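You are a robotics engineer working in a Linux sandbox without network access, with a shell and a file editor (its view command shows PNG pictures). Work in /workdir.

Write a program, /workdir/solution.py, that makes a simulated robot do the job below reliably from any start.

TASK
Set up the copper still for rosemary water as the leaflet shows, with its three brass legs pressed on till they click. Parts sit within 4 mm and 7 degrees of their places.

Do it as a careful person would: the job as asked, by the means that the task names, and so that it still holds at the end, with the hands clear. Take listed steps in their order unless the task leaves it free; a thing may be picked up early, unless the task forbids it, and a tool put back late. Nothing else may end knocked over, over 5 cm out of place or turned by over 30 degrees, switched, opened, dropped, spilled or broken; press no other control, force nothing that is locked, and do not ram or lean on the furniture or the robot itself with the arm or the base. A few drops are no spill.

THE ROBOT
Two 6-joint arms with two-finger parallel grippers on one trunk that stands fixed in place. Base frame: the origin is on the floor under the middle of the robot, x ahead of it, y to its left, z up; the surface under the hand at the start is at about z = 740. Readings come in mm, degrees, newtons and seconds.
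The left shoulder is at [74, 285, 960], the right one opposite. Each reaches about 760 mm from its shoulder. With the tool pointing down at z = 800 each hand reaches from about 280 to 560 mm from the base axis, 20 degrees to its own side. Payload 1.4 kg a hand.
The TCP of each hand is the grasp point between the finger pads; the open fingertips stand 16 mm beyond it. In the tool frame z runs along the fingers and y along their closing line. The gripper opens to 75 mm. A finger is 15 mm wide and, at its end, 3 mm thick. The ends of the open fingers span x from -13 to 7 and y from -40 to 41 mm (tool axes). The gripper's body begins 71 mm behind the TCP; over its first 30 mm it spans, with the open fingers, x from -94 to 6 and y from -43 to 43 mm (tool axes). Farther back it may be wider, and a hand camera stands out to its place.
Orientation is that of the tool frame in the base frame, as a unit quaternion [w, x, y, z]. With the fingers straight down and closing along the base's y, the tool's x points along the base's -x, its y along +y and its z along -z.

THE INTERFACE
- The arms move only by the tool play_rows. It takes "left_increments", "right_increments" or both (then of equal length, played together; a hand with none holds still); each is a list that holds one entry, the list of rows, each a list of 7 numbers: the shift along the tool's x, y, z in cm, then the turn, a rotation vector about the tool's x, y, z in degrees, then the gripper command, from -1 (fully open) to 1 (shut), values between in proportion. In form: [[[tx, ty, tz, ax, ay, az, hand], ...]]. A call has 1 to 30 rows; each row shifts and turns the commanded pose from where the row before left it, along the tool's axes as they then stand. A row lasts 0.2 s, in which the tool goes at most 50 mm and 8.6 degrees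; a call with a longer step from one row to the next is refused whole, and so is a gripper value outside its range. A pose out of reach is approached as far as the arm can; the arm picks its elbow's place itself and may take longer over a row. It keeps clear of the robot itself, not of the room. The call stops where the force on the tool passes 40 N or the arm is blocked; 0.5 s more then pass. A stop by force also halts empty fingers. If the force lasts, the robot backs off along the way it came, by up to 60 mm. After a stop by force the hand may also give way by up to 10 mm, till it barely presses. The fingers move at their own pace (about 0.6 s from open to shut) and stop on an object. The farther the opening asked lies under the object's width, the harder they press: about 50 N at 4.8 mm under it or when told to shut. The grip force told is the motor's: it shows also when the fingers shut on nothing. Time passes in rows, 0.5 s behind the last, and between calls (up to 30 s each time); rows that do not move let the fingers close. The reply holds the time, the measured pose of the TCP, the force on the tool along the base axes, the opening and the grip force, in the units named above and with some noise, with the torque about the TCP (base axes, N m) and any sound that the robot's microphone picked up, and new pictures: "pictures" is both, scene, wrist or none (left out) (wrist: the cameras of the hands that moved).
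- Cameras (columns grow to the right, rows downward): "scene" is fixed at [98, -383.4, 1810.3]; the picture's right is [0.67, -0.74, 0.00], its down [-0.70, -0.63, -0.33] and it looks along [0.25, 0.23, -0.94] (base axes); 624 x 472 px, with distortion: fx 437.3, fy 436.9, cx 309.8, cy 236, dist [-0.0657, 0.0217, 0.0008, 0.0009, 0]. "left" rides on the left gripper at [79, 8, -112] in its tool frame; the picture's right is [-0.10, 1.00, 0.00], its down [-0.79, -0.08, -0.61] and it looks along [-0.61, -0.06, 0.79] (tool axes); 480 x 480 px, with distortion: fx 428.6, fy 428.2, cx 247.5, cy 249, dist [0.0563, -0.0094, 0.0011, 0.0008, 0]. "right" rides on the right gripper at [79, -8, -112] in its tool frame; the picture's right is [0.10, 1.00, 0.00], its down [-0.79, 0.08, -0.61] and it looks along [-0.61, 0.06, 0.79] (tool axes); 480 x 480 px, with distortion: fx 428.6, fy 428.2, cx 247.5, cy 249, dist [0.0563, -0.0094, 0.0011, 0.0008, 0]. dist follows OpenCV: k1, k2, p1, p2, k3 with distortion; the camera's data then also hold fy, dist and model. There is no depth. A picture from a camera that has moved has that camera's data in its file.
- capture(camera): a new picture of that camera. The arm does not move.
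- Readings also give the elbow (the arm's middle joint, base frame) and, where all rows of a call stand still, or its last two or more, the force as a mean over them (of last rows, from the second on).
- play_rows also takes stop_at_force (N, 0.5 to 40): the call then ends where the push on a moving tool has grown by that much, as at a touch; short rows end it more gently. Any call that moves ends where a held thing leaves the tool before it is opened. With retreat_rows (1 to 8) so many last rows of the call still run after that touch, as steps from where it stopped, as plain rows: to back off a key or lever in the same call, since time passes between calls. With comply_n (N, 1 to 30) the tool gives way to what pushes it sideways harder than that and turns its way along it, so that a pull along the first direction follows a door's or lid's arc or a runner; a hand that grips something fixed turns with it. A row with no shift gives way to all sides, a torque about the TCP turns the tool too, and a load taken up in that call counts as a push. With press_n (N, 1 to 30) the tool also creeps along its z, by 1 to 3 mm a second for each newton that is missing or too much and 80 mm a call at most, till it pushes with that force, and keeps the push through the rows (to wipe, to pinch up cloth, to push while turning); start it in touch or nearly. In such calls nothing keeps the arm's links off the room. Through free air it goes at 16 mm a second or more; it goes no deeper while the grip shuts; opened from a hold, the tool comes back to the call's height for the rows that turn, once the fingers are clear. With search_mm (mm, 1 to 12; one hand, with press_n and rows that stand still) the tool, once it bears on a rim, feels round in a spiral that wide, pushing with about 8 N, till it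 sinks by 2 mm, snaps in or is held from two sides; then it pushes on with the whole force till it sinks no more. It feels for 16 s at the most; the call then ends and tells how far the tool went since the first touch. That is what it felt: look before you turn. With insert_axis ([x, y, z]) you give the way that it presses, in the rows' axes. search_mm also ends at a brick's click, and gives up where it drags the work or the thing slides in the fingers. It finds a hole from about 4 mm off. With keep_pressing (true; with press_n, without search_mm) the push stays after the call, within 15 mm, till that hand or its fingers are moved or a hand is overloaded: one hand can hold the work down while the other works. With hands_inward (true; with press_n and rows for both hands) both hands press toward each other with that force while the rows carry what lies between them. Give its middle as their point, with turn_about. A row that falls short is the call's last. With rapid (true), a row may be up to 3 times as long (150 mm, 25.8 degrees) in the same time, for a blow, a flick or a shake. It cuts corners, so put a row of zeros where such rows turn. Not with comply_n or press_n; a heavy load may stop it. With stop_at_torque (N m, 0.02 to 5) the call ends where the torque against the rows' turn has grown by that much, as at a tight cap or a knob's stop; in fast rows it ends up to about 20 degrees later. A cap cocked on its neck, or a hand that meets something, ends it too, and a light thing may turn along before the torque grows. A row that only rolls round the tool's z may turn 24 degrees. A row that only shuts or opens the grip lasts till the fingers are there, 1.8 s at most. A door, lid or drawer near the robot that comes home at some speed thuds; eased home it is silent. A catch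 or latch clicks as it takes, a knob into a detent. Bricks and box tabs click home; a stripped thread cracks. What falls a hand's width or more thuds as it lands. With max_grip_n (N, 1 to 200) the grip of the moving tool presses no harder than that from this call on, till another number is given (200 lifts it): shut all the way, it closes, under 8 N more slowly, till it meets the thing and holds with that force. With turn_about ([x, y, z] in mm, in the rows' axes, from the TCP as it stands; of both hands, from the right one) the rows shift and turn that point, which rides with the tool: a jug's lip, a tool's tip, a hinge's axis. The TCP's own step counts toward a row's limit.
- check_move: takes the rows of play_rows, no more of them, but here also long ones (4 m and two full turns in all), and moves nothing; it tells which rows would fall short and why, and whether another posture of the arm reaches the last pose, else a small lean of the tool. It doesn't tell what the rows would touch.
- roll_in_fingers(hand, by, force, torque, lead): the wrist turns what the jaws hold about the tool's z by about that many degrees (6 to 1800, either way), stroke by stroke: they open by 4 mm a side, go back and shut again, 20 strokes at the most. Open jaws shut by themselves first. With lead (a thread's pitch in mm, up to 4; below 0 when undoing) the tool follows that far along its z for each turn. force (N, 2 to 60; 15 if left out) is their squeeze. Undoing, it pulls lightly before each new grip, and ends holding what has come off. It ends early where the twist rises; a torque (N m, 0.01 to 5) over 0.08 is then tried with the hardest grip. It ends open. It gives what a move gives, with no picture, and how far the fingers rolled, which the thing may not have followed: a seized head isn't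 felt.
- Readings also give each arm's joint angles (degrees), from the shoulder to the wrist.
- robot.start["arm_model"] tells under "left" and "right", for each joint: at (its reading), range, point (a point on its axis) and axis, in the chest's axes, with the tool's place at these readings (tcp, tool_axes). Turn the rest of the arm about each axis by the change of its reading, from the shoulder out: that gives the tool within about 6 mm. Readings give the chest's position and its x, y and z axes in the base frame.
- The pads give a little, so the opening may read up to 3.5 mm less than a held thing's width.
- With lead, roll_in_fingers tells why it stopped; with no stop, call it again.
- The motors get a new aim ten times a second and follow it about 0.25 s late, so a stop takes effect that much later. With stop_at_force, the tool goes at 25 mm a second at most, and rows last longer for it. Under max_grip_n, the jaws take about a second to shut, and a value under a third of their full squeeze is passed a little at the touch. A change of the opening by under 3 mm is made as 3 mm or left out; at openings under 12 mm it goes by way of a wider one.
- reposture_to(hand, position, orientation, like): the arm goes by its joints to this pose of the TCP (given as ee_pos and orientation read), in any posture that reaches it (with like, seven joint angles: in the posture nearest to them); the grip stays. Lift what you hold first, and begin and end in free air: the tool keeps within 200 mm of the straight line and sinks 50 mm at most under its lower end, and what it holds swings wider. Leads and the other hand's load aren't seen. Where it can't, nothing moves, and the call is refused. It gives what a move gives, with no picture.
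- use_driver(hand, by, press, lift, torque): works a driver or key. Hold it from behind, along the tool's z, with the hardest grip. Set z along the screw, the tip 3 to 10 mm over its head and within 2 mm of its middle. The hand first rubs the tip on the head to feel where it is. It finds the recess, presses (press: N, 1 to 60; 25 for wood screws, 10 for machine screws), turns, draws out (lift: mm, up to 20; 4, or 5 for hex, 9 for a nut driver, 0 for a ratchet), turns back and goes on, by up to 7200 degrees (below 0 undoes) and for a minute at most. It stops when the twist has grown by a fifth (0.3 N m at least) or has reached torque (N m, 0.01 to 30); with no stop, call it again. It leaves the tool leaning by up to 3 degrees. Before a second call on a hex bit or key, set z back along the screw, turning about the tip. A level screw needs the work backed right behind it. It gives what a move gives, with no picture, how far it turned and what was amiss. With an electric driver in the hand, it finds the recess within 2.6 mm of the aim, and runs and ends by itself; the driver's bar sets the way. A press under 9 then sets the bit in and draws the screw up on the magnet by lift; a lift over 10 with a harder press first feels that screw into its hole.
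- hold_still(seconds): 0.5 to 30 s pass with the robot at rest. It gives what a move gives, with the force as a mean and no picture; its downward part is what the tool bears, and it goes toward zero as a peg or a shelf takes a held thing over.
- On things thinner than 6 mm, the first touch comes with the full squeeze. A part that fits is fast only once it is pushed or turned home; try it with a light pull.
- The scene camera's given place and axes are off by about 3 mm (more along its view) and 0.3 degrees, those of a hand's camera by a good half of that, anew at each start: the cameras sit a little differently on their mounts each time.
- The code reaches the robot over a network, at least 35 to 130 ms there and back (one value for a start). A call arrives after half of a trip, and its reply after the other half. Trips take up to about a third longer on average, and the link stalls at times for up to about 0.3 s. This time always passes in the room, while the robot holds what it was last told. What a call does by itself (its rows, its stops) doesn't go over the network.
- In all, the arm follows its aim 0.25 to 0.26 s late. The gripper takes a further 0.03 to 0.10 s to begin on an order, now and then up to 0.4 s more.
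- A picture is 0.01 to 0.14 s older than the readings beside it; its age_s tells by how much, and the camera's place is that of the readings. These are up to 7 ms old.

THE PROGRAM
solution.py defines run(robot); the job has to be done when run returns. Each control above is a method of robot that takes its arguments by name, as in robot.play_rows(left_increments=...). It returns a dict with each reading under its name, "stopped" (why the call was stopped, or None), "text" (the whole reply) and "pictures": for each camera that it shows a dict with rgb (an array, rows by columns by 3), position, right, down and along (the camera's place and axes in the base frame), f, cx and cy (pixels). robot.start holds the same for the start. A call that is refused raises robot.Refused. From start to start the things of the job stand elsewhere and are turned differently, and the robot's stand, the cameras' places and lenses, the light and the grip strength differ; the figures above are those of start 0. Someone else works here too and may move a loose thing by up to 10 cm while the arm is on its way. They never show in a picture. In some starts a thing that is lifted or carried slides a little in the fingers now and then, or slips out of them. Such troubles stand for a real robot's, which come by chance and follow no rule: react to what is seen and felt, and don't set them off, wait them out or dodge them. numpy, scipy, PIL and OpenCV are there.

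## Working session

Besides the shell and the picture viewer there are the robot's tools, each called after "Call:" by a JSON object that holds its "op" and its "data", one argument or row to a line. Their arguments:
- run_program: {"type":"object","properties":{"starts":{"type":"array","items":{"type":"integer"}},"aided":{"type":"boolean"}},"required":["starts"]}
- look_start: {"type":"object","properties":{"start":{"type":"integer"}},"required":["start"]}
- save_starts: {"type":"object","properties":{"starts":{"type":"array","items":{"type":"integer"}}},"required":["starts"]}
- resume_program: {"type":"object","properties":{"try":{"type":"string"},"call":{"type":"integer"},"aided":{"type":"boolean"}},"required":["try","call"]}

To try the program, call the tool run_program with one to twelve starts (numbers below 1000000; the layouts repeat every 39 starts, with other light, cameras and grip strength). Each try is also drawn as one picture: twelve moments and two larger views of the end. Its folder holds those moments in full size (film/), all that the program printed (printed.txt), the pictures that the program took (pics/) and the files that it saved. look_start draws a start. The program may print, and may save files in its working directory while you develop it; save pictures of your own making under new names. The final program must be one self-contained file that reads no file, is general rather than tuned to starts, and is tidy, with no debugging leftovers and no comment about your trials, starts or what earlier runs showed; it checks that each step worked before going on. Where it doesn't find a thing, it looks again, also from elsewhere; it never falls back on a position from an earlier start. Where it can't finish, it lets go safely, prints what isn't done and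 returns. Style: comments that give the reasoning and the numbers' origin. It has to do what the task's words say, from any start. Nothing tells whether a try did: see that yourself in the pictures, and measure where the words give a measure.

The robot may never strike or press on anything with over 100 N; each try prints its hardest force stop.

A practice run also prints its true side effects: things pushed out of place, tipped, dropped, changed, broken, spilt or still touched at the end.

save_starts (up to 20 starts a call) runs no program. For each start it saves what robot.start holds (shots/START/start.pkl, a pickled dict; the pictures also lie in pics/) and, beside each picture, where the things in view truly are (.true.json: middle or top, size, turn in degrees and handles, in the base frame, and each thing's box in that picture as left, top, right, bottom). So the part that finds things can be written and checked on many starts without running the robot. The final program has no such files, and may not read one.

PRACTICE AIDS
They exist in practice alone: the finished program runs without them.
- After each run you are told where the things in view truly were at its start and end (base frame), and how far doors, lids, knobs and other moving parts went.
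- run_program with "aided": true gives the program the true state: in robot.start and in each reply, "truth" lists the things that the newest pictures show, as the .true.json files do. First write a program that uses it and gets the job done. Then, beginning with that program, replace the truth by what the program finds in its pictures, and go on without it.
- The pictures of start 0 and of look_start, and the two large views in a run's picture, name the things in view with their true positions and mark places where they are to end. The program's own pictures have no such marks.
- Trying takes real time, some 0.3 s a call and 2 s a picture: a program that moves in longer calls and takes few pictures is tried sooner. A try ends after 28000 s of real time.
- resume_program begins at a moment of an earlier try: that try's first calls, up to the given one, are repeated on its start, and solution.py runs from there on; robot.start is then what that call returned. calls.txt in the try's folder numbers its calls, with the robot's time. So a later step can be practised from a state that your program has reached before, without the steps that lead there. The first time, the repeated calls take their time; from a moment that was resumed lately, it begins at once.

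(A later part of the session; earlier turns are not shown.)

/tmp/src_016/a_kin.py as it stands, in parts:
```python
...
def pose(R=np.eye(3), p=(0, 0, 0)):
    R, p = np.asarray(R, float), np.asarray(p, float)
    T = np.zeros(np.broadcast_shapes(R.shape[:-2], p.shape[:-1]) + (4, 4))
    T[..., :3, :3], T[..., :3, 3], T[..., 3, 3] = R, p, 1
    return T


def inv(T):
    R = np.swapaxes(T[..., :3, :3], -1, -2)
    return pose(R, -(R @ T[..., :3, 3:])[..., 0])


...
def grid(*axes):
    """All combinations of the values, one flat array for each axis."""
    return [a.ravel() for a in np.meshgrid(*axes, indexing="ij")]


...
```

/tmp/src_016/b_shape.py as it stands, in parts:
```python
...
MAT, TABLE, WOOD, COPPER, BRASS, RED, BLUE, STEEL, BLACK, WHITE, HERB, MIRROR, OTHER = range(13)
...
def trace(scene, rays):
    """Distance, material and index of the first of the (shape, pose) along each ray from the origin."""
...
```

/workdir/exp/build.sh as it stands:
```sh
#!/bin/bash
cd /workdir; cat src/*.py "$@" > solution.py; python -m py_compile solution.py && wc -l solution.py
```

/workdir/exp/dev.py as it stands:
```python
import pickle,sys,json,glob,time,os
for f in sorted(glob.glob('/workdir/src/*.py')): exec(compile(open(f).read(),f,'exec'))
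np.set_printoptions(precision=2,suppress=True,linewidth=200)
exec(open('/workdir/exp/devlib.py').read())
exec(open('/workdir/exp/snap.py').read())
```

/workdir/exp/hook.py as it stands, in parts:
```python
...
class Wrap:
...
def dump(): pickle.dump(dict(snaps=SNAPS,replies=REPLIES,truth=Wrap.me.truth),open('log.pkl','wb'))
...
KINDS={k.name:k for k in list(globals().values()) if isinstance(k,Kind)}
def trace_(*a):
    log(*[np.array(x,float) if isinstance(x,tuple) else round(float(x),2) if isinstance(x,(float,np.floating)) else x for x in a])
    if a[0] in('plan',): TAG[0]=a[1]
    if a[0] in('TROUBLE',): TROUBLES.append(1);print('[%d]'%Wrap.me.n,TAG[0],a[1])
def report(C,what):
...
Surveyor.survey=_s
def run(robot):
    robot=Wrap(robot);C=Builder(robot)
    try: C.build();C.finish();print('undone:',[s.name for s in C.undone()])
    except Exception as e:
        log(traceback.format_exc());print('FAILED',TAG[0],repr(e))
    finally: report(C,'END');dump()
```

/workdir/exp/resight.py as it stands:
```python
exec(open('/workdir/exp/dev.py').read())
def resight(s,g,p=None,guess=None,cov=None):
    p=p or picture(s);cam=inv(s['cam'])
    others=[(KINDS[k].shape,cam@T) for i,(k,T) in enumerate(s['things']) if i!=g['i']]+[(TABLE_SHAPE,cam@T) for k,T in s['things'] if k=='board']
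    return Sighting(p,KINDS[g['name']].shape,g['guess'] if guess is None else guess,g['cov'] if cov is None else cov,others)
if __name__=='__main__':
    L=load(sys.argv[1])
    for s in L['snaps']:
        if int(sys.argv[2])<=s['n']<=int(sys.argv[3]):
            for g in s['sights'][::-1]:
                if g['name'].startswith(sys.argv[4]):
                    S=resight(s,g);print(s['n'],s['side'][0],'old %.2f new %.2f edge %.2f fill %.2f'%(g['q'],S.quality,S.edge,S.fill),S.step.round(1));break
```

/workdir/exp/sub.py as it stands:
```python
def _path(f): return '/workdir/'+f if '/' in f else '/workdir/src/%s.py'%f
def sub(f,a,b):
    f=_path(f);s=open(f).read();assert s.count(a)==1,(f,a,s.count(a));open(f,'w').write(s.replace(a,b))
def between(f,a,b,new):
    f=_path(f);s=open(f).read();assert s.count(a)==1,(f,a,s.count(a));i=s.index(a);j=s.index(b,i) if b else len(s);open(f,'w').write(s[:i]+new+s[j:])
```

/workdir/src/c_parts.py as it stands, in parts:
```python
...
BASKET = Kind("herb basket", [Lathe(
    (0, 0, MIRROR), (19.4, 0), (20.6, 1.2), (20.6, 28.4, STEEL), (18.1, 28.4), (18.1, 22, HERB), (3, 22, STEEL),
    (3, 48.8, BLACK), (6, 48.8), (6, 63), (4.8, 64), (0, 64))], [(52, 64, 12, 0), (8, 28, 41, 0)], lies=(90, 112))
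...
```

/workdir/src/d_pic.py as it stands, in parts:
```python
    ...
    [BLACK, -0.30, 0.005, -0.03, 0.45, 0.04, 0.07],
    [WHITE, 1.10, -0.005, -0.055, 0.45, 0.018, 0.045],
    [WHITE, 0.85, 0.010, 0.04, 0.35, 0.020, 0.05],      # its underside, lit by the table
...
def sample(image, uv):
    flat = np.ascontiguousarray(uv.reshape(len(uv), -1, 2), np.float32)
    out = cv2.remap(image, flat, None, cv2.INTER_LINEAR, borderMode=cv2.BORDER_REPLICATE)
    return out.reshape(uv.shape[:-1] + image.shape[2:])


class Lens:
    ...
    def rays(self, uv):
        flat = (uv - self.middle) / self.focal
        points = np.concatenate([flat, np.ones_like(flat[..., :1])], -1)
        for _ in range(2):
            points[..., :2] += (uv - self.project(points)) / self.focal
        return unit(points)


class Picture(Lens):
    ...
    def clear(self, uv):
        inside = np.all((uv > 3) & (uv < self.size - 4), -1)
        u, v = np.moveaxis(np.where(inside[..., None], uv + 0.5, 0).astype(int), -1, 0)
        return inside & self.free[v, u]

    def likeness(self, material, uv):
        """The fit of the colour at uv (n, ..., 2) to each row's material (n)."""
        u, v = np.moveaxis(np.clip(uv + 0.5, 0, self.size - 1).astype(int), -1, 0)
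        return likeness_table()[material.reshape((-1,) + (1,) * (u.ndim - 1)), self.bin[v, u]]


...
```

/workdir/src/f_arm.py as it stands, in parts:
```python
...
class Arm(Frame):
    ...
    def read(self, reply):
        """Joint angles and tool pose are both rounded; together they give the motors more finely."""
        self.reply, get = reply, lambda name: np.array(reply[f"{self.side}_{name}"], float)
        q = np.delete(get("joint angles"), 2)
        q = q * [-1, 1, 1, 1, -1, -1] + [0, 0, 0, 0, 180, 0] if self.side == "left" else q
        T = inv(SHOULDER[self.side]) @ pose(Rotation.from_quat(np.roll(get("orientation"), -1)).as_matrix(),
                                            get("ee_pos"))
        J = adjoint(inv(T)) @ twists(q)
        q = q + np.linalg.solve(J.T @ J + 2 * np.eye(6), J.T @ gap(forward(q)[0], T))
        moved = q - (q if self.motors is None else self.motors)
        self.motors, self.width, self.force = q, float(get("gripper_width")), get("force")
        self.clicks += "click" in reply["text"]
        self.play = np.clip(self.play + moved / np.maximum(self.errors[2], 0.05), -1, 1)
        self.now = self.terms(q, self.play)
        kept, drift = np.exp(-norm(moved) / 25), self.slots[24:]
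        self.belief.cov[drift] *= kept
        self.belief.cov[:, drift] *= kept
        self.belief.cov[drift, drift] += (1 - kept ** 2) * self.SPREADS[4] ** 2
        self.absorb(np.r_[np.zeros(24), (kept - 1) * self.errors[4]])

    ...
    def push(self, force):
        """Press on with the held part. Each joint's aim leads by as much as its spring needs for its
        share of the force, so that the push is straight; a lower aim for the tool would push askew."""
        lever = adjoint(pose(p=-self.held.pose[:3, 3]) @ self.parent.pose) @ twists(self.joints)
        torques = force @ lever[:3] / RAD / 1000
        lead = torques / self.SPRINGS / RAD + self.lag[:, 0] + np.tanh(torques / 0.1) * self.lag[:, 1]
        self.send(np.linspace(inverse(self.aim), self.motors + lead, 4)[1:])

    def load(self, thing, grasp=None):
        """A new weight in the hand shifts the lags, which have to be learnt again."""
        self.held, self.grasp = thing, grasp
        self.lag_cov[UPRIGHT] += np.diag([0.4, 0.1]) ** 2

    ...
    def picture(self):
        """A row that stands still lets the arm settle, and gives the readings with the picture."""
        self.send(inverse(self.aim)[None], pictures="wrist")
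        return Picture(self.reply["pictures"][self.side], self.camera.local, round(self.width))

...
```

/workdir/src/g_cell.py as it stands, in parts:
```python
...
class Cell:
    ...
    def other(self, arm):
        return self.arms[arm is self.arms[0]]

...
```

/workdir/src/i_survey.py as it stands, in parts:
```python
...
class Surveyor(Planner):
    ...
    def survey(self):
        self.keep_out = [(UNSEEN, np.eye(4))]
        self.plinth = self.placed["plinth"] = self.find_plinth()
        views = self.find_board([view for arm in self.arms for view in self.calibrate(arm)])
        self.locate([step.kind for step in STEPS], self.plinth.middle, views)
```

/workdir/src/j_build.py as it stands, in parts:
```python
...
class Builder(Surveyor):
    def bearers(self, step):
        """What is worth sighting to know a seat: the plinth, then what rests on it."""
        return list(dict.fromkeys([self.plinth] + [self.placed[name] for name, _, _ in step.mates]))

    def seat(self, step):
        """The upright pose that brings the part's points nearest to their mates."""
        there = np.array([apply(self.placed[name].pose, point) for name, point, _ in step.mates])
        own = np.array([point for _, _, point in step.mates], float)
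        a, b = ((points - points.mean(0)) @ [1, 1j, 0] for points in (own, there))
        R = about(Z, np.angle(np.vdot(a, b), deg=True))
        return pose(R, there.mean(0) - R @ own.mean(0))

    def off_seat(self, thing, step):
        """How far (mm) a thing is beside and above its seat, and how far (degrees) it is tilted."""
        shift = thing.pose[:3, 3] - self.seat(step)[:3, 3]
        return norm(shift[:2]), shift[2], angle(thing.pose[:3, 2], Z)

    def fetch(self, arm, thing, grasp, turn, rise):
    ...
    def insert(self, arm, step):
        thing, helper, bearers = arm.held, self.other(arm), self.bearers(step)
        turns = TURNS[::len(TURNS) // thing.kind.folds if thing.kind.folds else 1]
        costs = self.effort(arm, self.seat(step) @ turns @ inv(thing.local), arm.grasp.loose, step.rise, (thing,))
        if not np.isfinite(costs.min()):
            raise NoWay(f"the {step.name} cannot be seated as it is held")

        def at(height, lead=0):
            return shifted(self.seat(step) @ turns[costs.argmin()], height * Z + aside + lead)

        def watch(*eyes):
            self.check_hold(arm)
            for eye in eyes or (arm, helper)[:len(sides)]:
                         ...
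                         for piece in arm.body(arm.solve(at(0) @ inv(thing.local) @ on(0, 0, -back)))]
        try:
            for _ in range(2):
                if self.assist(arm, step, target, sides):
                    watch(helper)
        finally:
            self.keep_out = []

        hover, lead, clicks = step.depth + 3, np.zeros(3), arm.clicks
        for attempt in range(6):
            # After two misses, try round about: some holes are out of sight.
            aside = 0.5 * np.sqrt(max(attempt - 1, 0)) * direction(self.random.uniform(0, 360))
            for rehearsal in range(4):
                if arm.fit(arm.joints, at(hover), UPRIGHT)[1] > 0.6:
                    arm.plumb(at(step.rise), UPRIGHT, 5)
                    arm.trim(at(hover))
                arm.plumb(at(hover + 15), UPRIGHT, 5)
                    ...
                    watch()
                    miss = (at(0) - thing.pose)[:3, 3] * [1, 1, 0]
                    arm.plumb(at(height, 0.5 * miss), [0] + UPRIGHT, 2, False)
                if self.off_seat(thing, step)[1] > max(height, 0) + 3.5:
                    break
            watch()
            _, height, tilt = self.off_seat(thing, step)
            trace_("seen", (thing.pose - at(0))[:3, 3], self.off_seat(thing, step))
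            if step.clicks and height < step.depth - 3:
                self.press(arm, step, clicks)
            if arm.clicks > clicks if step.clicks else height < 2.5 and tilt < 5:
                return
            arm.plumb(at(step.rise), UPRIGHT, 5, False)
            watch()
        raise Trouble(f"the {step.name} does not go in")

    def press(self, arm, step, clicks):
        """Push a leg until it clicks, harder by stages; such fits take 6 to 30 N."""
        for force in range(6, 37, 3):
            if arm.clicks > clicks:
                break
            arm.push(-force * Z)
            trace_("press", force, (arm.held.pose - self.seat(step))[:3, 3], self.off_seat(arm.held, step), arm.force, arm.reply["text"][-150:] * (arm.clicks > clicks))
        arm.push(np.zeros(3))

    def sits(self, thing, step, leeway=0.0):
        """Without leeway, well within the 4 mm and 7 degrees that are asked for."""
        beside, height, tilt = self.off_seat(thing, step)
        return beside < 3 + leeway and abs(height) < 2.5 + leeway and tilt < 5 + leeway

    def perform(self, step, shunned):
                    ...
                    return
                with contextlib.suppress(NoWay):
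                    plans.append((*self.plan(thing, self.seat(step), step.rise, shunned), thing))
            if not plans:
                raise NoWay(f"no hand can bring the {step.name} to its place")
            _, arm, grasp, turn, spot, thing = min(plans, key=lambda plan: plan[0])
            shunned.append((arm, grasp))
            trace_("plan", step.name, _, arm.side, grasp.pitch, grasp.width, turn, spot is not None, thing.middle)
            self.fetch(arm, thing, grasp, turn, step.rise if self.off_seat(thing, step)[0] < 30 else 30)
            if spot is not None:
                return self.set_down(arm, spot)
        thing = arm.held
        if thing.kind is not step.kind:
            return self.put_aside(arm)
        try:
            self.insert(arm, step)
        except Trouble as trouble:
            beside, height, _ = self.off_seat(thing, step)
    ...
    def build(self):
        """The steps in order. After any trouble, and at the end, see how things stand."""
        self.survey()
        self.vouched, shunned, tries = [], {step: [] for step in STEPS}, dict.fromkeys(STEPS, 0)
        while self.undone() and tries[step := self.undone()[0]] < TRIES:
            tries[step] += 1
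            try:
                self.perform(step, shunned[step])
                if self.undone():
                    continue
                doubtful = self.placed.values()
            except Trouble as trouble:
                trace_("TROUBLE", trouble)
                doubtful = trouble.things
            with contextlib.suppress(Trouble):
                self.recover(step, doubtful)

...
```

View /workdir/v/o.png

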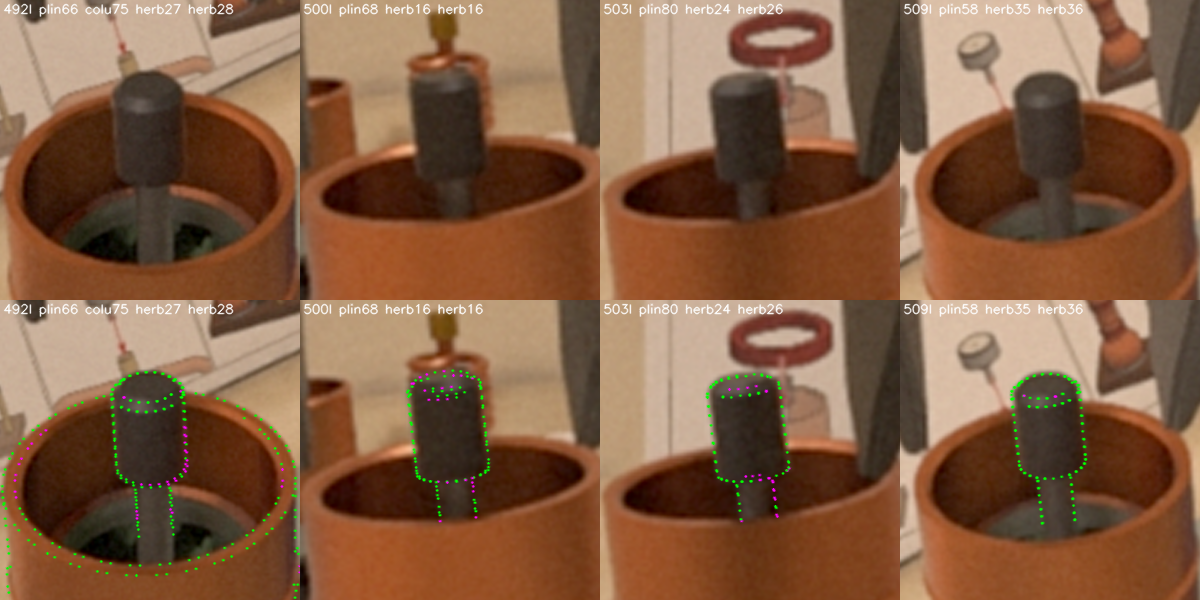

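```bash
cd /workdir; cat > exp/cols.py <<'E'
exec(open('/workdir/exp/dev.py').read())
"cols.py RUN FROM TO kind : colours inside the outline by material"
L=load(sys.argv[1]);NM='MAT TABLE WOOD COPPER BRASS RED BLUE STEEL BLACK WHITE HERB MIRROR OTHER'.split()
for s in L['snaps']:
    if not int(sys.argv[2])<=s['n']<=int(sys.argv[3]): continue
    for g in s['sights']:
        if g['name'].startswith(sys.argv[4]):
            p=picture(s);cam=inv(s['cam'])
            others=[(KINDS[k].shape,cam@T) for i,(k,T) in enumerate(s['things']) if i!=g['i']]
            uv=np.stack(grid(*np.linspace(g['uv'].min(0),g['uv'].max(0),40).T),1)
            _,m,i=trace([(KINDS[g['name']].shape,g['pose'])]+others,p.rays(uv));ok=(i==0)&p.clear(uv)
            c=sample(p.colour.astype(np.float32),uv[:,None])[:,0];out=''
            for k in np.unique(m[ok]):
                w=ok&(m==k)
                if w.sum()>25: out+=' %s%s L%.2f'%(NM[k],np.median(c[w],0).round(2),p.likeness(m[w],uv[w]).mean())
            print(s['n'],s['side'][0],'q%.2f'%g['q'],out);break
E
OMP_NUM_THREADS=1 python exp/cols.py 018_start15 480 512 herb;  OMP_NUM_THREADS=1 python exp/cols.py 018_start22 505 520 herb
```

```text
483 l q0.47  STEEL[ 0.63 -0.05  0.12] L0.42 BLACK[0.02 0.02 0.06] L0.71 HERB[ 0.34 -0.41  0.37] L0.93 MIRROR[0.94 0.02 0.05] L0.77
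484 r q0.64  STEEL[0.54 0.01 0.08] L0.71 BLACK[-0.41  0.01  0.12] L0.55 MIRROR[0.74 0.02 0.06] L0.87
488 l q0.35  STEEL[0.12 0.05 0.02] L0.45 BLACK[-0.14  0.08  0.02] L0.63
489 r q0.11  STEEL[-0.44  0.24  0.24] L0.04 BLACK[-0.5   0.08  0.13] L0.49
492 l q0.27  STEEL[0.14 0.01 0.02] L0.48 BLACK[-0.13  0.11  0.02] L0.50
497 l q0.30  STEEL[-0.02  0.08  0.02] L0.27 BLACK[-0.12  0.1   0.03] L0.53
500 l q0.16  STEEL[-0.15  0.19  0.18] L0.10 BLACK[-0.26  0.1   0.12] L0.37
503 l q0.24  STEEL[-0.26  0.21  0.12] L0.06 BLACK[-0.34  0.1   0.04] L0.51
506 l q0.28  STEEL[-0.41  0.18  0.14] L0.06 BLACK[-0.33  0.1   0.04] L0.52
509 l q0.35  STEEL[-0.01  0.06  0.02] L0.33 BLACK[-0.11  0.09  0.02] L0.57
506 l q0.45  STEEL[ 0.61 -0.08  0.09] L0.40 BLACK[-0.15  0.   -0.04] L0.90 HERB[ 0.31 -0.41  0.29] L0.96 MIRROR[0.81 0.02 0.  ] L0.65
507 r q0.61  STEEL[0.62 0.01 0.07] L0.71 BLACK[-0.43  0.02  0.15] L0.46 MIRROR[0.76 0.03 0.05] L0.83
511 l q0.39  STEEL[ 0.26 -0.04 -0.01] L0.41 BLACK[-0.28  0.09 -0.04] L0.65
512 r q0.03  STEEL[-0.52  0.23  0.17] L0.04 BLACK[-0.64  0.19  0.18] L0.22
515 l q0.33  STEEL[ 0.24 -0.07  0.03] L0.30 BLACK[-0.08  0.08 -0.01] L0.62
```

```bash
cd /workdir; cat > /tmp/e.py <<'E'
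exec(open('/workdir/exp/sub.py').read())
sub('f_arm','''self.clicks += "click" in reply["text"]''','''self.clicks += any(sound in str(reply.get("heard")) for sound in ("snap", "click"))''')
sub('c_parts','(3, 22, STEEL),','(3, 22, OTHER),')
sub('d_pic','''    [WHITE, 1.10,''','''    [BLACK, -0.25, 0.10, 0.06, 0.30, 0.05, 0.08],       # beside copper
    [WHITE, 1.10,''')
sub('j_build','''            if step.clicks and height < step.depth - 3:
                self.press(arm, step, clicks)
            if arm.clicks > clicks if step.clicks else height < 2.5 and tilt < 5:
                return
''','''            if height < step.depth - 3 and self.press(arm, step) if step.clicks else height < 2.5 and tilt < 5:
                return
''')
sub('j_build','hover, lead, clicks = step.depth + 3, np.zeros(3), arm.clicks','hover, lead = step.depth + 3, np.zeros(3)')
between('j_build','    def press(self','    def sits(','''    def press(self, arm, step):
        """Push a leg until it clicks, harder by stages; it takes about 15 N. Tells whether it is fast."""
        with contextlib.suppress(Trouble):
            for force in range(6, 28, 3):
                if not arm.clicks:
                    arm.push(-force * Z)
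                    trace_("press", force, (arm.held.pose - self.seat(step))[:3, 3], self.off_seat(arm.held, step), arm.force, arm.clicks)
        arm.push(np.zeros(3))
        if arm.clicks:
            return True
        # Should the click have gone unheard, a light pull tells: the plinth's end takes 4 N to lift.
        before = arm.pose[2, 3]
        arm.push(2.5 * Z)
        risen = arm.pose[2, 3] - before
        arm.push(np.zeros(3))
        trace_("press", "pull", risen)
        return risen < 2.5

''')
sub('f_arm','''        self.held, self.grasp = thing, grasp
''','''        self.held, self.grasp, self.clicks = thing, grasp, 0
''')
sub('j_build','''        thing, helper, bearers = arm.held, self.other(arm), self.bearers(step)
''','''        thing, helper, bearers = arm.held, self.other(arm), self.bearers(step)
        if step.clicks and self.sits(thing, step) and self.press(arm, step):
            return
''')
sub('j_build','''            self.fetch(arm, thing, grasp, turn, step.rise if self.off_seat(thing, step)[0] < 30 else 30)
''','''            # What stands at the seat has to come out of it; but a leg there may be fast, and is only pressed.
            rise = 30 if self.off_seat(thing, step)[0] > 30 else step.rise * (not self.sits(thing, step))
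            self.fetch(arm, thing, grasp, turn, rise)
''')
# ---- dev: states for resuming
sub('j_build','''        self.survey()
        self.vouched, shunned''','''        self.plinth or self.survey()
        self.vouched, shunned''')
sub('exp/hook.py','''def run(robot):
    robot=Wrap(robot);C=Builder(robot)
''','''RESUME=None
class Pk(pickle.Pickler):
    def persistent_id(s,o):
        if isinstance(o,Wrap): return 'robot'
        if isinstance(o,Kind): return 'K'+o.name
        if isinstance(o,Shape): return 'S'+next(k.name for k in KINDS.values() if k.shape is o)
        if isinstance(o,type) and globals().get(o.__name__) is o: return 'C'+o.__name__
class Un(pickle.Unpickler):
    def persistent_load(s,i): return Wrap.me if i=='robot' else KINDS[i[1:]] if i[0]=='K' else KINDS[i[1:]].shape if i[0]=='S' else globals()[i[1:]]
_perform=Builder.perform
def _p(self,step,*a):
    if not any(x.held for x in self.arms):
        keep=[x.reply for x in self.arms]
        for x in self.arms: x.reply={k:v for k,v in x.reply.items() if k!='pictures'}
        Pk(open('state_%d.pkl'%Wrap.me.n,'wb')).dump(self)
        for x,k in zip(self.arms,keep): x.reply=k
    return _perform(self,step,*a)
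Builder.perform=_p
def run(robot):
    robot=Wrap(robot)
    if RESUME:
        C=CELL[0]=Un(open('/workdir/runs/%s/state_%d.pkl'%RESUME,'rb')).load();robot.n=RESUME[1]
    else: C=Builder(robot)
''')
sub('exp/hook.py',"if a[0] in('TROUBLE',)","if a[0] in('TROUBLE',)")
E
python /tmp/e.py; exp/build.sh exp/hook.py; OMP_NUM_THREADS=1 python exp/resight.py 018_start15 470 512 herb; sed -n 1,5p runs/018_start15/calls.txt
```

```text
2193 solution.py
470 r old 0.60 new 0.58 edge 0.67 fill 0.86 [-0.2  0.5  0.4 -0.1  0.4  0. ]
476 l old 0.46 new 0.52 edge 0.67 fill 0.78 [ 0.3 -1.2 -0.7 -0.2 -0.3 -0.1]
477 r old 0.61 new 0.62 edge 0.72 fill 0.85 [-0.   0.   0.1 -0.3  0.1  0. ]
483 l old 0.47 new 0.53 edge 0.67 fill 0.78 [ 0.2  0.1 -0.2  0.3 -0.1 -0.1]
484 r old 0.64 new 0.65 edge 0.76 fill 0.86 [-0.   0.1  0.2 -0.3  0.   0. ]
488 l old 0.34 new 0.72 edge 0.77 fill 0.93 [-3.5  0.5  1.8 -0.7  0.4  0. ]
489 r old 0.12 new 0.56 edge 0.62 fill 0.91 [-0.7 -1.3 -0.8 -0.8  0.7 -0. ]
492 l old 0.28 new 0.64 edge 0.75 fill 0.85 [-2.3  3.5  3.8  3.5  0.5  0. ]
497 l old 0.31 new 0.69 edge 0.78 fill 0.88 [-0.8  1.6  2.4  2.1  1.   0. ]
500 l old 0.16 new 0.60 edge 0.72 fill 0.83 [ 1.4  0.8  3.2 -0.6 -2.4 -0. ]
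503 l old 0.26 new 0.65 edge 0.78 fill 0.84 [ 3.1  1.2  2.3  1.  -2.3 -0. ]
506 l old 0.28 new 0.72 edge 0.83 fill 0.87 [ 2.8  2.6  2.7  3.2 -3.3 -0. ]
509 l old 0.36 new 0.70 edge 0.79 fill 0.89 [-1.   1.7  2.5  2.2  0.9  0. ]
1 0.8 s reposture_to
2 1.5 s reposture_to
3 6.1 s play_rows
4 6.9 s reposture_to
5 12.9 s play_rows
```

```bash
cd /workdir && ls && wc -l src/*.py exp/hook.py solution.py && cat exp/hook.py && cat src/j_build.py
```

```text
__pycache__
exp
geo.py
old
pics
runs
shots
solution.py
src
start0
v
   169 src/a_kin.py
   238 src/b_shape.py
   140 src/c_parts.py
   266 src/d_pic.py
   118 src/d_search.py
    68 src/e_belief.py
   236 src/f_arm.py
   202 src/g_cell.py
   121 src/h_plan.py
   186 src/i_survey.py
   353 src/j_build.py
    96 exp/hook.py
  2193 solution.py
  4386 total


# ---------------- development hooks (not part of the final program) ----------------
import pickle, time, traceback
np.set_printoptions(precision=2,suppress=True,linewidth=200)
CAP=1700;TCAP=4;TROUBLES=[]
LOGF=open('log.txt','w');SNAPS=[];REPLIES=[]
class Wrap:
    def __init__(s,robot):
        s._r=robot;s.start=robot.start;s.Refused=robot.Refused;s.n=0;s.last=robot.start;s.truth=[];s.note(robot.start);Wrap.me=s
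    def note(s,r):
        for t in r.get('truth') or []:
            s.truth=[u for u in s.truth if not(u['name']==t['name'] and (norm(np.subtract(u['centre'],t['centre']))<20 or t['name'] not in('red seal','brass leg')))]+[t]
    def __getattr__(s,name):
        f=getattr(s._r,name)
        def g(**k):
            s.n+=1
            if s.n>CAP or len(TROUBLES)>TCAP: raise RuntimeError('dev cap')
            r=f(**k);s.last=r;s.note(r)
            REPLIES.append(dict(n=s.n,name=name,args=k,r={a:(b if a!='pictures' else {c:{x:y for x,y in d.items() if x!='rgb'} for c,d in b.items()}) for a,b in r.items()}))
            return r
        return g
def log(*a):
    w=getattr(Wrap,'me',None)
    print('[%d %.0f]'%(w.n,w.last.get('t',0)) if w else '',*a,file=LOGF,flush=True)
_pic=Arm.picture
def _picture(self):
    p=_pic(self);C=CELL[0]
    SNAPS.append(dict(n=Wrap.me.n,side=self.side,width=self.width,mount=self.camera.local.copy(),cam=self.camera.pose.copy(),tool=self.pose.copy(),
        things=[(t.kind.name,t.pose.copy()) for t in C.things],arms=[(a.pose.copy(),a.width,a.joints.copy(),a.parent.pose.copy()) for a in C.arms],sights=[],tag=TAG[0],truth=Wrap.me.last.get('truth'),grey=p.grey))
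    return p
Arm.picture=_picture;CELL=[None];TAG=['']
_init=Cell.__init__
def _cinit(self,*a): CELL[0]=self;_init(self,*a)
Cell.__init__=_cinit
_sight=Cell.sight
def _csight(self,arm,picture,thing,*a,**k):
    cov=self.belief.relation(thing,arm.camera)[1]
    S=_sight(self,arm,picture,thing,*a,**k)
    if S.visible and SNAPS:
        SNAPS[-1]['sights'].append(dict(i=self.things.index(thing) if thing in self.things else -1,name=thing.kind.name,guess=S.guess,pose=S.pose,cov=cov,q=S.quality,uv=picture.project(apply(S.pose,S.outline.local)).astype(np.float32),found=getattr(S,'found',np.zeros(len(S.outline))).astype(np.float16)))
        log('  see',arm.side[0],thing.kind.name,'q %.2f e %.2f n %d chi %.0f'%(S.quality,getattr(S,'edge',0),len(S.outline),getattr(S,'surprise',0)),S.step.round(1))
    return S
Cell.sight=_csight
_accept=Cell.accept
def _caccept(self,arm,thing,S):
    _accept(self,arm,thing,S)
    if SNAPS and SNAPS[-1]['sights']: SNAPS[-1]['sights'][-1]['taken']=True
    if SNAPS: SNAPS[-1]['cam']=arm.camera.pose.copy();SNAPS[-1]['things']=[(t.kind.name,t.pose.copy()) for t in self.things]
Cell.accept=_caccept
def dump(): pickle.dump(dict(snaps=SNAPS,replies=REPLIES,truth=Wrap.me.truth),open('log.pkl','wb'))
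NAMES={'still plinth':'plinth','copper boiler':'boiler','red seal':'seal','copper column':'column','herb basket':'herb basket','copper dome':'dome','blue bottle':'bottle','drip cone':'drip cone','cooler cradle':'cradle','copper cooler':'cooler','copper coil':'coil','arched pipe':'pipe','dial thermometer':'thermometer','brass leg':'leg','still kit board':'board'}
KINDS={k.name:k for k in list(globals().values()) if isinstance(k,Kind)}

def trace_(*a):
    log(*[np.array(x,float) if isinstance(x,tuple) else round(float(x),2) if isinstance(x,(float,np.floating)) else x for x in a])
    if a[0] in('plan',): TAG[0]=a[1]
    if a[0] in('TROUBLE',): TROUBLES.append(1);print('[%d]'%Wrap.me.n,TAG[0],a[1])
def report(C,what):
    T=Wrap.me.truth;out=[]
    for t in C.things:
        c=apply(t.pose,t.shape.centre*([0,0,1] if t.kind is CRADLE else 1));u=[u for u in T if NAMES.get(u['name'])==t.kind.name]
        if u:
            u=min(u,key=lambda u:norm(c-u['centre']));out.append('%s %s T%.0f/%.0f'%(t.kind.name[:5],(c-u['centre']).round(1),angle(t.pose[:3,2],Z),u.get('tilt',0)))
        else: out.append('%s at %s T%.0f'%(t.kind.name[:5],c.round(),angle(t.pose[:3,2],Z)))
    log(what,'cpu %.0f'%time.process_time(),len(C.things),'; '.join(out))
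_survey=Surveyor.survey
def _s(self): TAG[0]='survey';_survey(self);report(self,'SURVEY')
Surveyor.survey=_s
RESUME=None
class Pk(pickle.Pickler):
    def persistent_id(s,o):
        if isinstance(o,Wrap): return 'robot'
        if isinstance(o,Kind): return 'K'+o.name
        if isinstance(o,Shape): return 'S'+next(k.name for k in KINDS.values() if k.shape is o)
        if isinstance(o,type) and globals().get(o.__name__) is o: return 'C'+o.__name__
class Un(pickle.Unpickler):
    def persistent_load(s,i): return Wrap.me if i=='robot' else KINDS[i[1:]] if i[0]=='K' else KINDS[i[1:]].shape if i[0]=='S' else globals()[i[1:]]
_perform=Builder.perform
def _p(self,step,*a):
    if not any(x.held for x in self.arms):
        keep=[x.reply for x in self.arms]
        for x in self.arms: x.reply={k:v for k,v in x.reply.items() if k!='pictures'}
        Pk(open('state_%d.pkl'%Wrap.me.n,'wb')).dump(self)
        for x,k in zip(self.arms,keep): x.reply=k
    return _perform(self,step,*a)
Builder.perform=_p
def run(robot):
    robot=Wrap(robot)
    if RESUME:
        C=CELL[0]=Un(open('/workdir/runs/%s/state_%d.pkl'%RESUME,'rb')).load();robot.n=RESUME[1]
    else: C=Builder(robot)
    try: C.build();C.finish();print('undone:',[s.name for s in C.undone()])
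    except Exception as e:
        log(traceback.format_exc());print('FAILED',TAG[0],repr(e))
    finally: report(C,'END');dump()


# ----------------------------------------------------------------------------------------------
# The job
# ----------------------------------------------------------------------------------------------
class Lost(Trouble):
    def __init__(self, *things):
        super().__init__(f"the {things[0].kind.name} is not where it was")
        self.things = things


class Builder(Surveyor):
    def bearers(self, step):
        """What is worth sighting to know a seat: the plinth, then what rests on it."""
        return list(dict.fromkeys([self.plinth] + [self.placed[name] for name, _, _ in step.mates]))

    def seat(self, step):
        """The upright pose that brings the part's points nearest to their mates."""
        there = np.array([apply(self.placed[name].pose, point) for name, point, _ in step.mates])
        own = np.array([point for _, _, point in step.mates], float)
        a, b = ((points - points.mean(0)) @ [1, 1j, 0] for points in (own, there))
        R = about(Z, np.angle(np.vdot(a, b), deg=True))
        return pose(R, there.mean(0) - R @ own.mean(0))

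    def off_seat(self, thing, step):
        """How far (mm) a thing is beside and above its seat, and how far (degrees) it is tilted."""
        shift = thing.pose[:3, 3] - self.seat(step)[:3, 3]
        return norm(shift[:2]), shift[2], angle(thing.pose[:3, 2], Z)

    def fetch(self, arm, thing, grasp, turn, rise):
        def tool(back=0):
            return thing.pose @ grasp.tools[turn] @ on(0, 0, -back)

        def see():
            if self.look(arm, thing).get(thing) is False:
                raise Lost(thing)

        # A first look from well away: someone may have moved it, or put something else in the way.
        self.park(self.other(arm))
        ready = arm.solve(tool(STANDOFF))
        self.visit(arm, self.viewpoint(arm, thing.middle, (240, 290), (35, 50, 65, 80), without=(thing,),
                                       wish=lambda sight, q: norm(q - ready) / 25))
        near = [other for other in self.loose() if norm(other.middle - thing.middle) < 150]
        found = self.look(arm, self.plinth, *near)
        if doubtful := [other for other in near if found.get(other) is False and other not in self.vouched]:
            raise Lost(*doubtful)
        if not np.isfinite(self.effort(arm, tool()[None], grasp.loose, 30, (thing,))[0]):
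            raise Trouble(f"the {thing.kind.name} lies otherwise than it seemed")
        arm.grip(self.widest(arm, arm.solve(np.stack([tool(), tool(20), tool(STANDOFF)])), grasp, (thing,)))
        self.travel(arm, arm.solve(tool(STANDOFF)))
        see()
        try:
            # Joints that hardly turn on the way in stay a little off; a new approach allows for that.
            lead = np.zeros(3)
            for attempt in range(4):
                arm.glide(shifted(tool(25), lead))
                arm.glide(shifted(tool(), lead), 4)
                see()
                miss = tool()[:3, 3] - arm.pose[:3, 3]
                trace_("reach", miss)
                if norm(miss) < 1.5 + 0.5 * attempt:
                    break
                lead += 0.7 * miss
            else:
                raise Trouble(f"the fingers do not get round the {thing.kind.name}")
            arm.grip(0, thing.kind.squeeze)
            if not -4.5 < arm.width - grasp.width < 3:
                raise Trouble(f"the fingers shut to {arm.width:.0f} mm on the {thing.kind.name}")
        except Trouble:
            arm.grip(max(arm.opening, grasp.loose))
            arm.glide(arm.pose @ on(0, 0, -STANDOFF))
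            raise
        self.take(arm, thing, grasp, turn)
        arm.glide(shifted(arm.pose, rise * Z), 4)
        self.check_hold(arm)
        self.look(arm, thing)

    def take(self, arm, thing, grasp, turn):
        """The pads have centred what they hold between them, and set its axis along their faces."""
        middle = apply(TURNS[turn], [0, grasp.offset, grasp.middle])
        local = inv(arm.pose) @ thing.pose
        R = swing(local[:3, 2], local[:3, 2] * [1, 0, 1]) @ local[:3, :3]
        local = pose(R, apply(local, middle) * [1, 0, 1] - R @ middle)
        thing.home = thing.pose
        thing.reset(arm, local, [1.2, 0.7, 1.2, 2, 3, 2], pose(R.T, middle))
        arm.load(thing, grasp)

    def check_hold(self, arm):
        if arm.width < 2.5:
            raise Trouble(f"the {arm.held.kind.name} slipped out")
        arm.held.doubt([0.5, 0.5, 0.8, 1, 1, 0.3 * arm.held.kind.folds], pose(p=arm.grasp.middle * Z))

    def release(self, arm, bearers, seat=None):
        thing, away = arm.held, arm.pose @ on(0, 0, -STANDOFF)
        arm.grip(self.widest(arm, np.array([arm.joints, arm.solve(away)]), arm.grasp, (thing,)))
        arm.load(None)
        thing.attach(bearers[-1])
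        thing.doubt([1, 1, 1, 2, 2, thing.kind.folds / 2])
        if thing.fast:
            thing.reset(self.plinth, inv(self.plinth.pose) @ seat, [0.2, 0.2, 0.2, 0.4, 0.4, 0])
        arm.glide(arm.pose @ on(0, 0, -STANDOFF), 4)
        if not self.look(arm, *[t for t in bearers if t is not self.board], thing).get(thing) and self.confirm([thing]):
            raise Lost(thing)

    def set_down(self, arm, spot):
        thing = arm.held
        self.travel(arm, arm.solve(shifted(spot, 30 * Z) @ inv(thing.local)))
        self.check_hold(arm)
        self.look(arm, thing)
        arm.glide(shifted(spot, -2 * Z) @ inv(thing.local), 3, False)
        self.release(arm, [self.board])

    def put_aside(self, arm):
        """Put the held part back where it was, or on a free spot."""
        thing = arm.held
        spots = np.concatenate([spot @ TURNS for spot in self.spots(thing)] + [thing.home[None]])
        costs = self.effort(arm, spots @ inv(thing.local), arm.grasp.loose, 30, (thing,))
        if not np.isfinite(costs.min()):
            raise NoWay(f"there is no room for the {thing.kind.name}")
        self.set_down(arm, spots[costs.argmin()])

    def assist(self, arm, step, target, sides):
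        """Bring the other hand's camera to see a fit from low down, and from a side not seen from yet."""
        helper, things = self.other(arm), (arm.held, *self.bearers(step))
        helper.grip(Arm.OPEN)
        choices = self.viewpoint(helper, target, (200, 250, 310, 380), (12, 22, 34, 48), without=things, wish=lambda sight, q: (
            2 * np.sum((sight[:, :2] @ np.array(sides).T) ** 2, 1) + 2 * sight[:, 2]))
        if self.visit(helper, choices):
            sides.append(unit((helper.camera.pose[:3, 3] - target)[:2]))
            return True
        return False

    def insert(self, arm, step):
        thing, helper, bearers = arm.held, self.other(arm), self.bearers(step)
        if step.clicks and self.sits(thing, step) and self.press(arm, step):
            return
        turns = TURNS[::len(TURNS) // thing.kind.folds if thing.kind.folds else 1]
        costs = self.effort(arm, self.seat(step) @ turns @ inv(thing.local), arm.grasp.loose, step.rise, (thing,))
        if not np.isfinite(costs.min()):
            raise NoWay(f"the {step.name} cannot be seated as it is held")

        def at(height, lead=0):
            return shifted(self.seat(step) @ turns[costs.argmin()], height * Z + aside + lead)

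        def watch(*eyes):
            self.check_hold(arm)
            for eye in eyes or (arm, helper)[:len(sides)]:
                for other, found in self.look(eye, *bearers, thing).items():
                    misses[other] = 0 if found else misses.get(other, 0) + 1
            if gone := [other for other in misses if misses[other] >= 4]:
                raise Lost(*gone)

        aside, misses = np.zeros(3), {}
        self.travel(arm, arm.solve(at(step.rise + 12) @ inv(thing.local)))
        arm.plumb(at(step.rise), UPRIGHT)
        watch(arm)
        target = at(step.rise - 12)[:3, 3]
        sides = [unit((arm.camera.pose[:3, 3] - target)[:2])]
        self.keep_out = [piece for back in (0, STANDOFF)
                         for piece in arm.body(arm.solve(at(0) @ inv(thing.local) @ on(0, 0, -back)))]
        try:
            for _ in range(2):
                if self.assist(arm, step, target, sides):
                    watch(helper)
        finally:
            self.keep_out = []

        hover, lead = step.depth + 3, np.zeros(3)
        for attempt in range(6):
            # After two misses, try round about: some holes are out of sight.
            aside = 0.5 * np.sqrt(max(attempt - 1, 0)) * direction(self.random.uniform(0, 360))
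            for rehearsal in range(4):
                if arm.fit(arm.joints, at(hover), UPRIGHT)[1] > 0.6:
                    arm.plumb(at(step.rise), UPRIGHT, 5)
                    arm.trim(at(hover))
                arm.plumb(at(hover + 15), UPRIGHT, 5)
                # A joint that would hardly turn on the way down would only jerk: it stays too.
                turning = abs(arm.fit(arm.joints, at(0), UPRIGHT)[0] - arm.joints)[UPRIGHT]
                free = [j for j, change in zip(UPRIGHT, turning) if change > 0.8 or change > turning.min()]
                arm.plumb(at(hover, lead), free, learn=rehearsal + attempt == 0)
                miss = (at(hover) - thing.pose)[:3, 3] * [1, 1, 0]
                outward = direction(heading(at(0)[:3, 3] - arm.parent.pose[:3, 3]))
                lead += (0.8 if rehearsal + attempt else 0.4) * outward * (outward @ miss)
                watch()
                trace_("hover", step.name, miss, outward @ miss, arm.fit(arm.joints, at(hover), UPRIGHT)[1], self.off_seat(thing, step), free)
                if arm.fit(arm.joints, at(hover), UPRIGHT)[1] < 0.7 + 0.15 * rehearsal and abs(outward @ miss) < 1.5:
                    break
            else:
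                continue
            arm.plumb(at(hover + 15), free, 5)
            # First only into the mouth: should it stand on the rim, the push stays light.
            for height in (step.depth - 8, -2) if step.depth > 8 else (-2,):
                arm.plumb(at(height, lead), free, learn=False)
                for nudge in range(3):
                    trace_("down", height, (thing.pose - at(0))[:3, 3], self.off_seat(thing, step), arm.force)
                    if self.off_seat(thing, step)[1] < max(height, 0) + 3 or nudge == 2:
                        break
                    # The joints' friction keeps a chamfer from guiding the part: lead it to the middle.
                    watch()
                    miss = (at(0) - thing.pose)[:3, 3] * [1, 1, 0]
                    arm.plumb(at(height, 0.5 * miss), [0] + UPRIGHT, 2, False)
                if self.off_seat(thing, step)[1] > max(height, 0) + 3.5:
                    break
            watch()
            _, height, tilt = self.off_seat(thing, step)
            trace_("seen", (thing.pose - at(0))[:3, 3], self.off_seat(thing, step))
            if height < step.depth - 3 and self.press(arm, step) if step.clicks else height < 2.5 and tilt < 5:
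                return
            arm.plumb(at(step.rise), UPRIGHT, 5, False)
            watch()
        raise Trouble(f"the {step.name} does not go in")

    def press(self, arm, step):
        """Push a leg until it clicks, harder by stages; it takes about 15 N. Tells whether it is fast."""
        with contextlib.suppress(Trouble):
            for force in range(6, 28, 3):
                if not arm.clicks:
                    arm.push(-force * Z)
                    trace_("press", force, (arm.held.pose - self.seat(step))[:3, 3], self.off_seat(arm.held, step), arm.force, arm.clicks)
        arm.push(np.zeros(3))
        if arm.clicks:
            return True
        # Should the click have gone unheard, a light pull tells: the plinth's end takes 4 N to lift.
        before = arm.pose[2, 3]
        arm.push(2.5 * Z)
        risen = arm.pose[2, 3] - before
        arm.push(np.zeros(3))
        trace_("press", "pull", risen)
        return risen < 2.5

    def sits(self, thing, step, leeway=0.0):
        """Without leeway, well within the 4 mm and 7 degrees that are asked for."""
        beside, height, tilt = self.off_seat(thing, step)
        return beside < 3 + leeway and abs(height) < 2.5 + leeway and tilt < 5 + leeway

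    def perform(self, step, shunned):
        """One leg of a part's way to its seat."""
        loose = [thing for thing in self.loose() if thing.kind is step.kind]
        arm = next((arm for arm in self.arms if arm.held), None)
        if arm is None:
            if not loose:
                self.locate([step.kind], self.plinth.middle)
                raise Trouble(f"the {step.name} was missing")
            plans = []
            for thing in loose:
                if self.sits(thing, step) and not step.clicks:
                    self.placed[step.name] = thing
                    return
                with contextlib.suppress(NoWay):
                    plans.append((*self.plan(thing, self.seat(step), step.rise, shunned), thing))
            if not plans:
                raise NoWay(f"no hand can bring the {step.name} to its place")
            _, arm, grasp, turn, spot, thing = min(plans, key=lambda plan: plan[0])
            shunned.append((arm, grasp))
            trace_("plan", step.name, _, arm.side, grasp.pitch, grasp.width, turn, spot is not None, thing.middle)
            # What stands at the seat has to come out of it; but a leg there may be fast, and is only pressed.
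            rise = 30 if self.off_seat(thing, step)[0] > 30 else step.rise * (not self.sits(thing, step))
            self.fetch(arm, thing, grasp, turn, rise)
            if spot is not None:
                return self.set_down(arm, spot)
        thing = arm.held
        if thing.kind is not step.kind:
            return self.put_aside(arm)
        try:
            self.insert(arm, step)
        except Trouble as trouble:
            beside, height, _ = self.off_seat(thing, step)
            if beside < 20 and height < step.rise - 5 and arm.width > 2.5:
                arm.glide(shifted(arm.pose, (step.rise - height) * Z), 4)
            if isinstance(trouble, NoWay):
                self.put_aside(arm)
            raise
        if step.clicks:     # from now on it is one piece with the plinth, and must not be pulled at
            self.placed[step.name], thing.fast = thing, True
        self.release(arm, self.bearers(step), self.seat(step))
        trace_("released", step.name, self.off_seat(thing, step))
        if not self.sits(thing, step):
            raise Lost(thing)
        self.placed[step.name] = thing

    def recover(self, step, doubtful):
        """Find out where things stand now."""
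        doubtful, lost = list(doubtful), []
        for arm in self.arms:
            if thing := arm.held:
                arm.send(inverse(arm.aim)[None].repeat(6, 0))       # the fingers need a second to shut on nothing
                if arm.width > 2.5:
                    if thing in doubtful:
                        doubtful.remove(thing)
                        thing.doubt([8, 8, 8, 15, 15, 5 * thing.kind.folds], pose(p=arm.grasp.middle * Z))
                    continue
                arm.load(None)
                arm.grip(arm.width + 20)
                # It has dropped: into its seat if it was over that, else nearly straight down.
                doubtful += [other for other in self.things
                             if other.kind.grips and norm((other.middle - thing.middle)[:2]) < 150]
                below = shifted(thing.pose, (self.floor_at(thing.middle) - thing.kind.lowest(thing.pose[:3, :3])
                                             - thing.pose[2, 3]) * Z)
                over = thing.kind is step.kind and self.off_seat(thing, step)[0] < 15
                thing.reset(None, self.seat(step) if over else below, [3, 3, 2, 4, 4, thing.kind.folds])
        for thing in self.confirm(list(dict.fromkeys(doubtful))):
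            if thing is self.plinth:
                self.follow_plinth()
            else:
                self.things.remove(thing)
                lost.append(thing)
        self.vouched = doubtful
        self.review()
        if lost and not any(arm.held for arm in self.arms):
            self.locate([thing.kind for thing in lost], lost[0].middle)

    def review(self):
        """Take off the list what no longer sits in its place, and what rested on that."""
        for step in STEPS:
            thing = self.placed.get(step.name)
            if thing and not thing.fast and not (
                    thing in self.things and all(name in self.placed for name, _, _ in step.mates)
                    and self.sits(thing, step, 1.5)):
                trace_("TROUBLE", f"review: {step.name}")
                del self.placed[step.name]

    def undone(self):
        return [step for step in STEPS if step.name not in self.placed]

    def build(self):
        """The steps in order. After any trouble, and at the end, see how things stand."""
        self.plinth or self.survey()
        self.vouched, shunned, tries = [], {step: [] for step in STEPS}, dict.fromkeys(STEPS, 0)
        while self.undone() and tries[step := self.undone()[0]] < TRIES:
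            tries[step] += 1
            try:
                self.perform(step, shunned[step])
                if self.undone():
                    continue
                doubtful = self.placed.values()
            except Trouble as trouble:
                trace_("TROUBLE", trouble)
                doubtful = trouble.things
            with contextlib.suppress(Trouble):
                self.recover(step, doubtful)

    def finish(self):
        """Put down whatever is still held, and take the hands away."""
        for arm in self.arms:
            with contextlib.suppress(Trouble):
                if arm.held:
                    self.put_aside(arm)
        for arm in self.arms:
            with contextlib.suppress(Trouble):
                self.park(arm)


TRIES = 8
```

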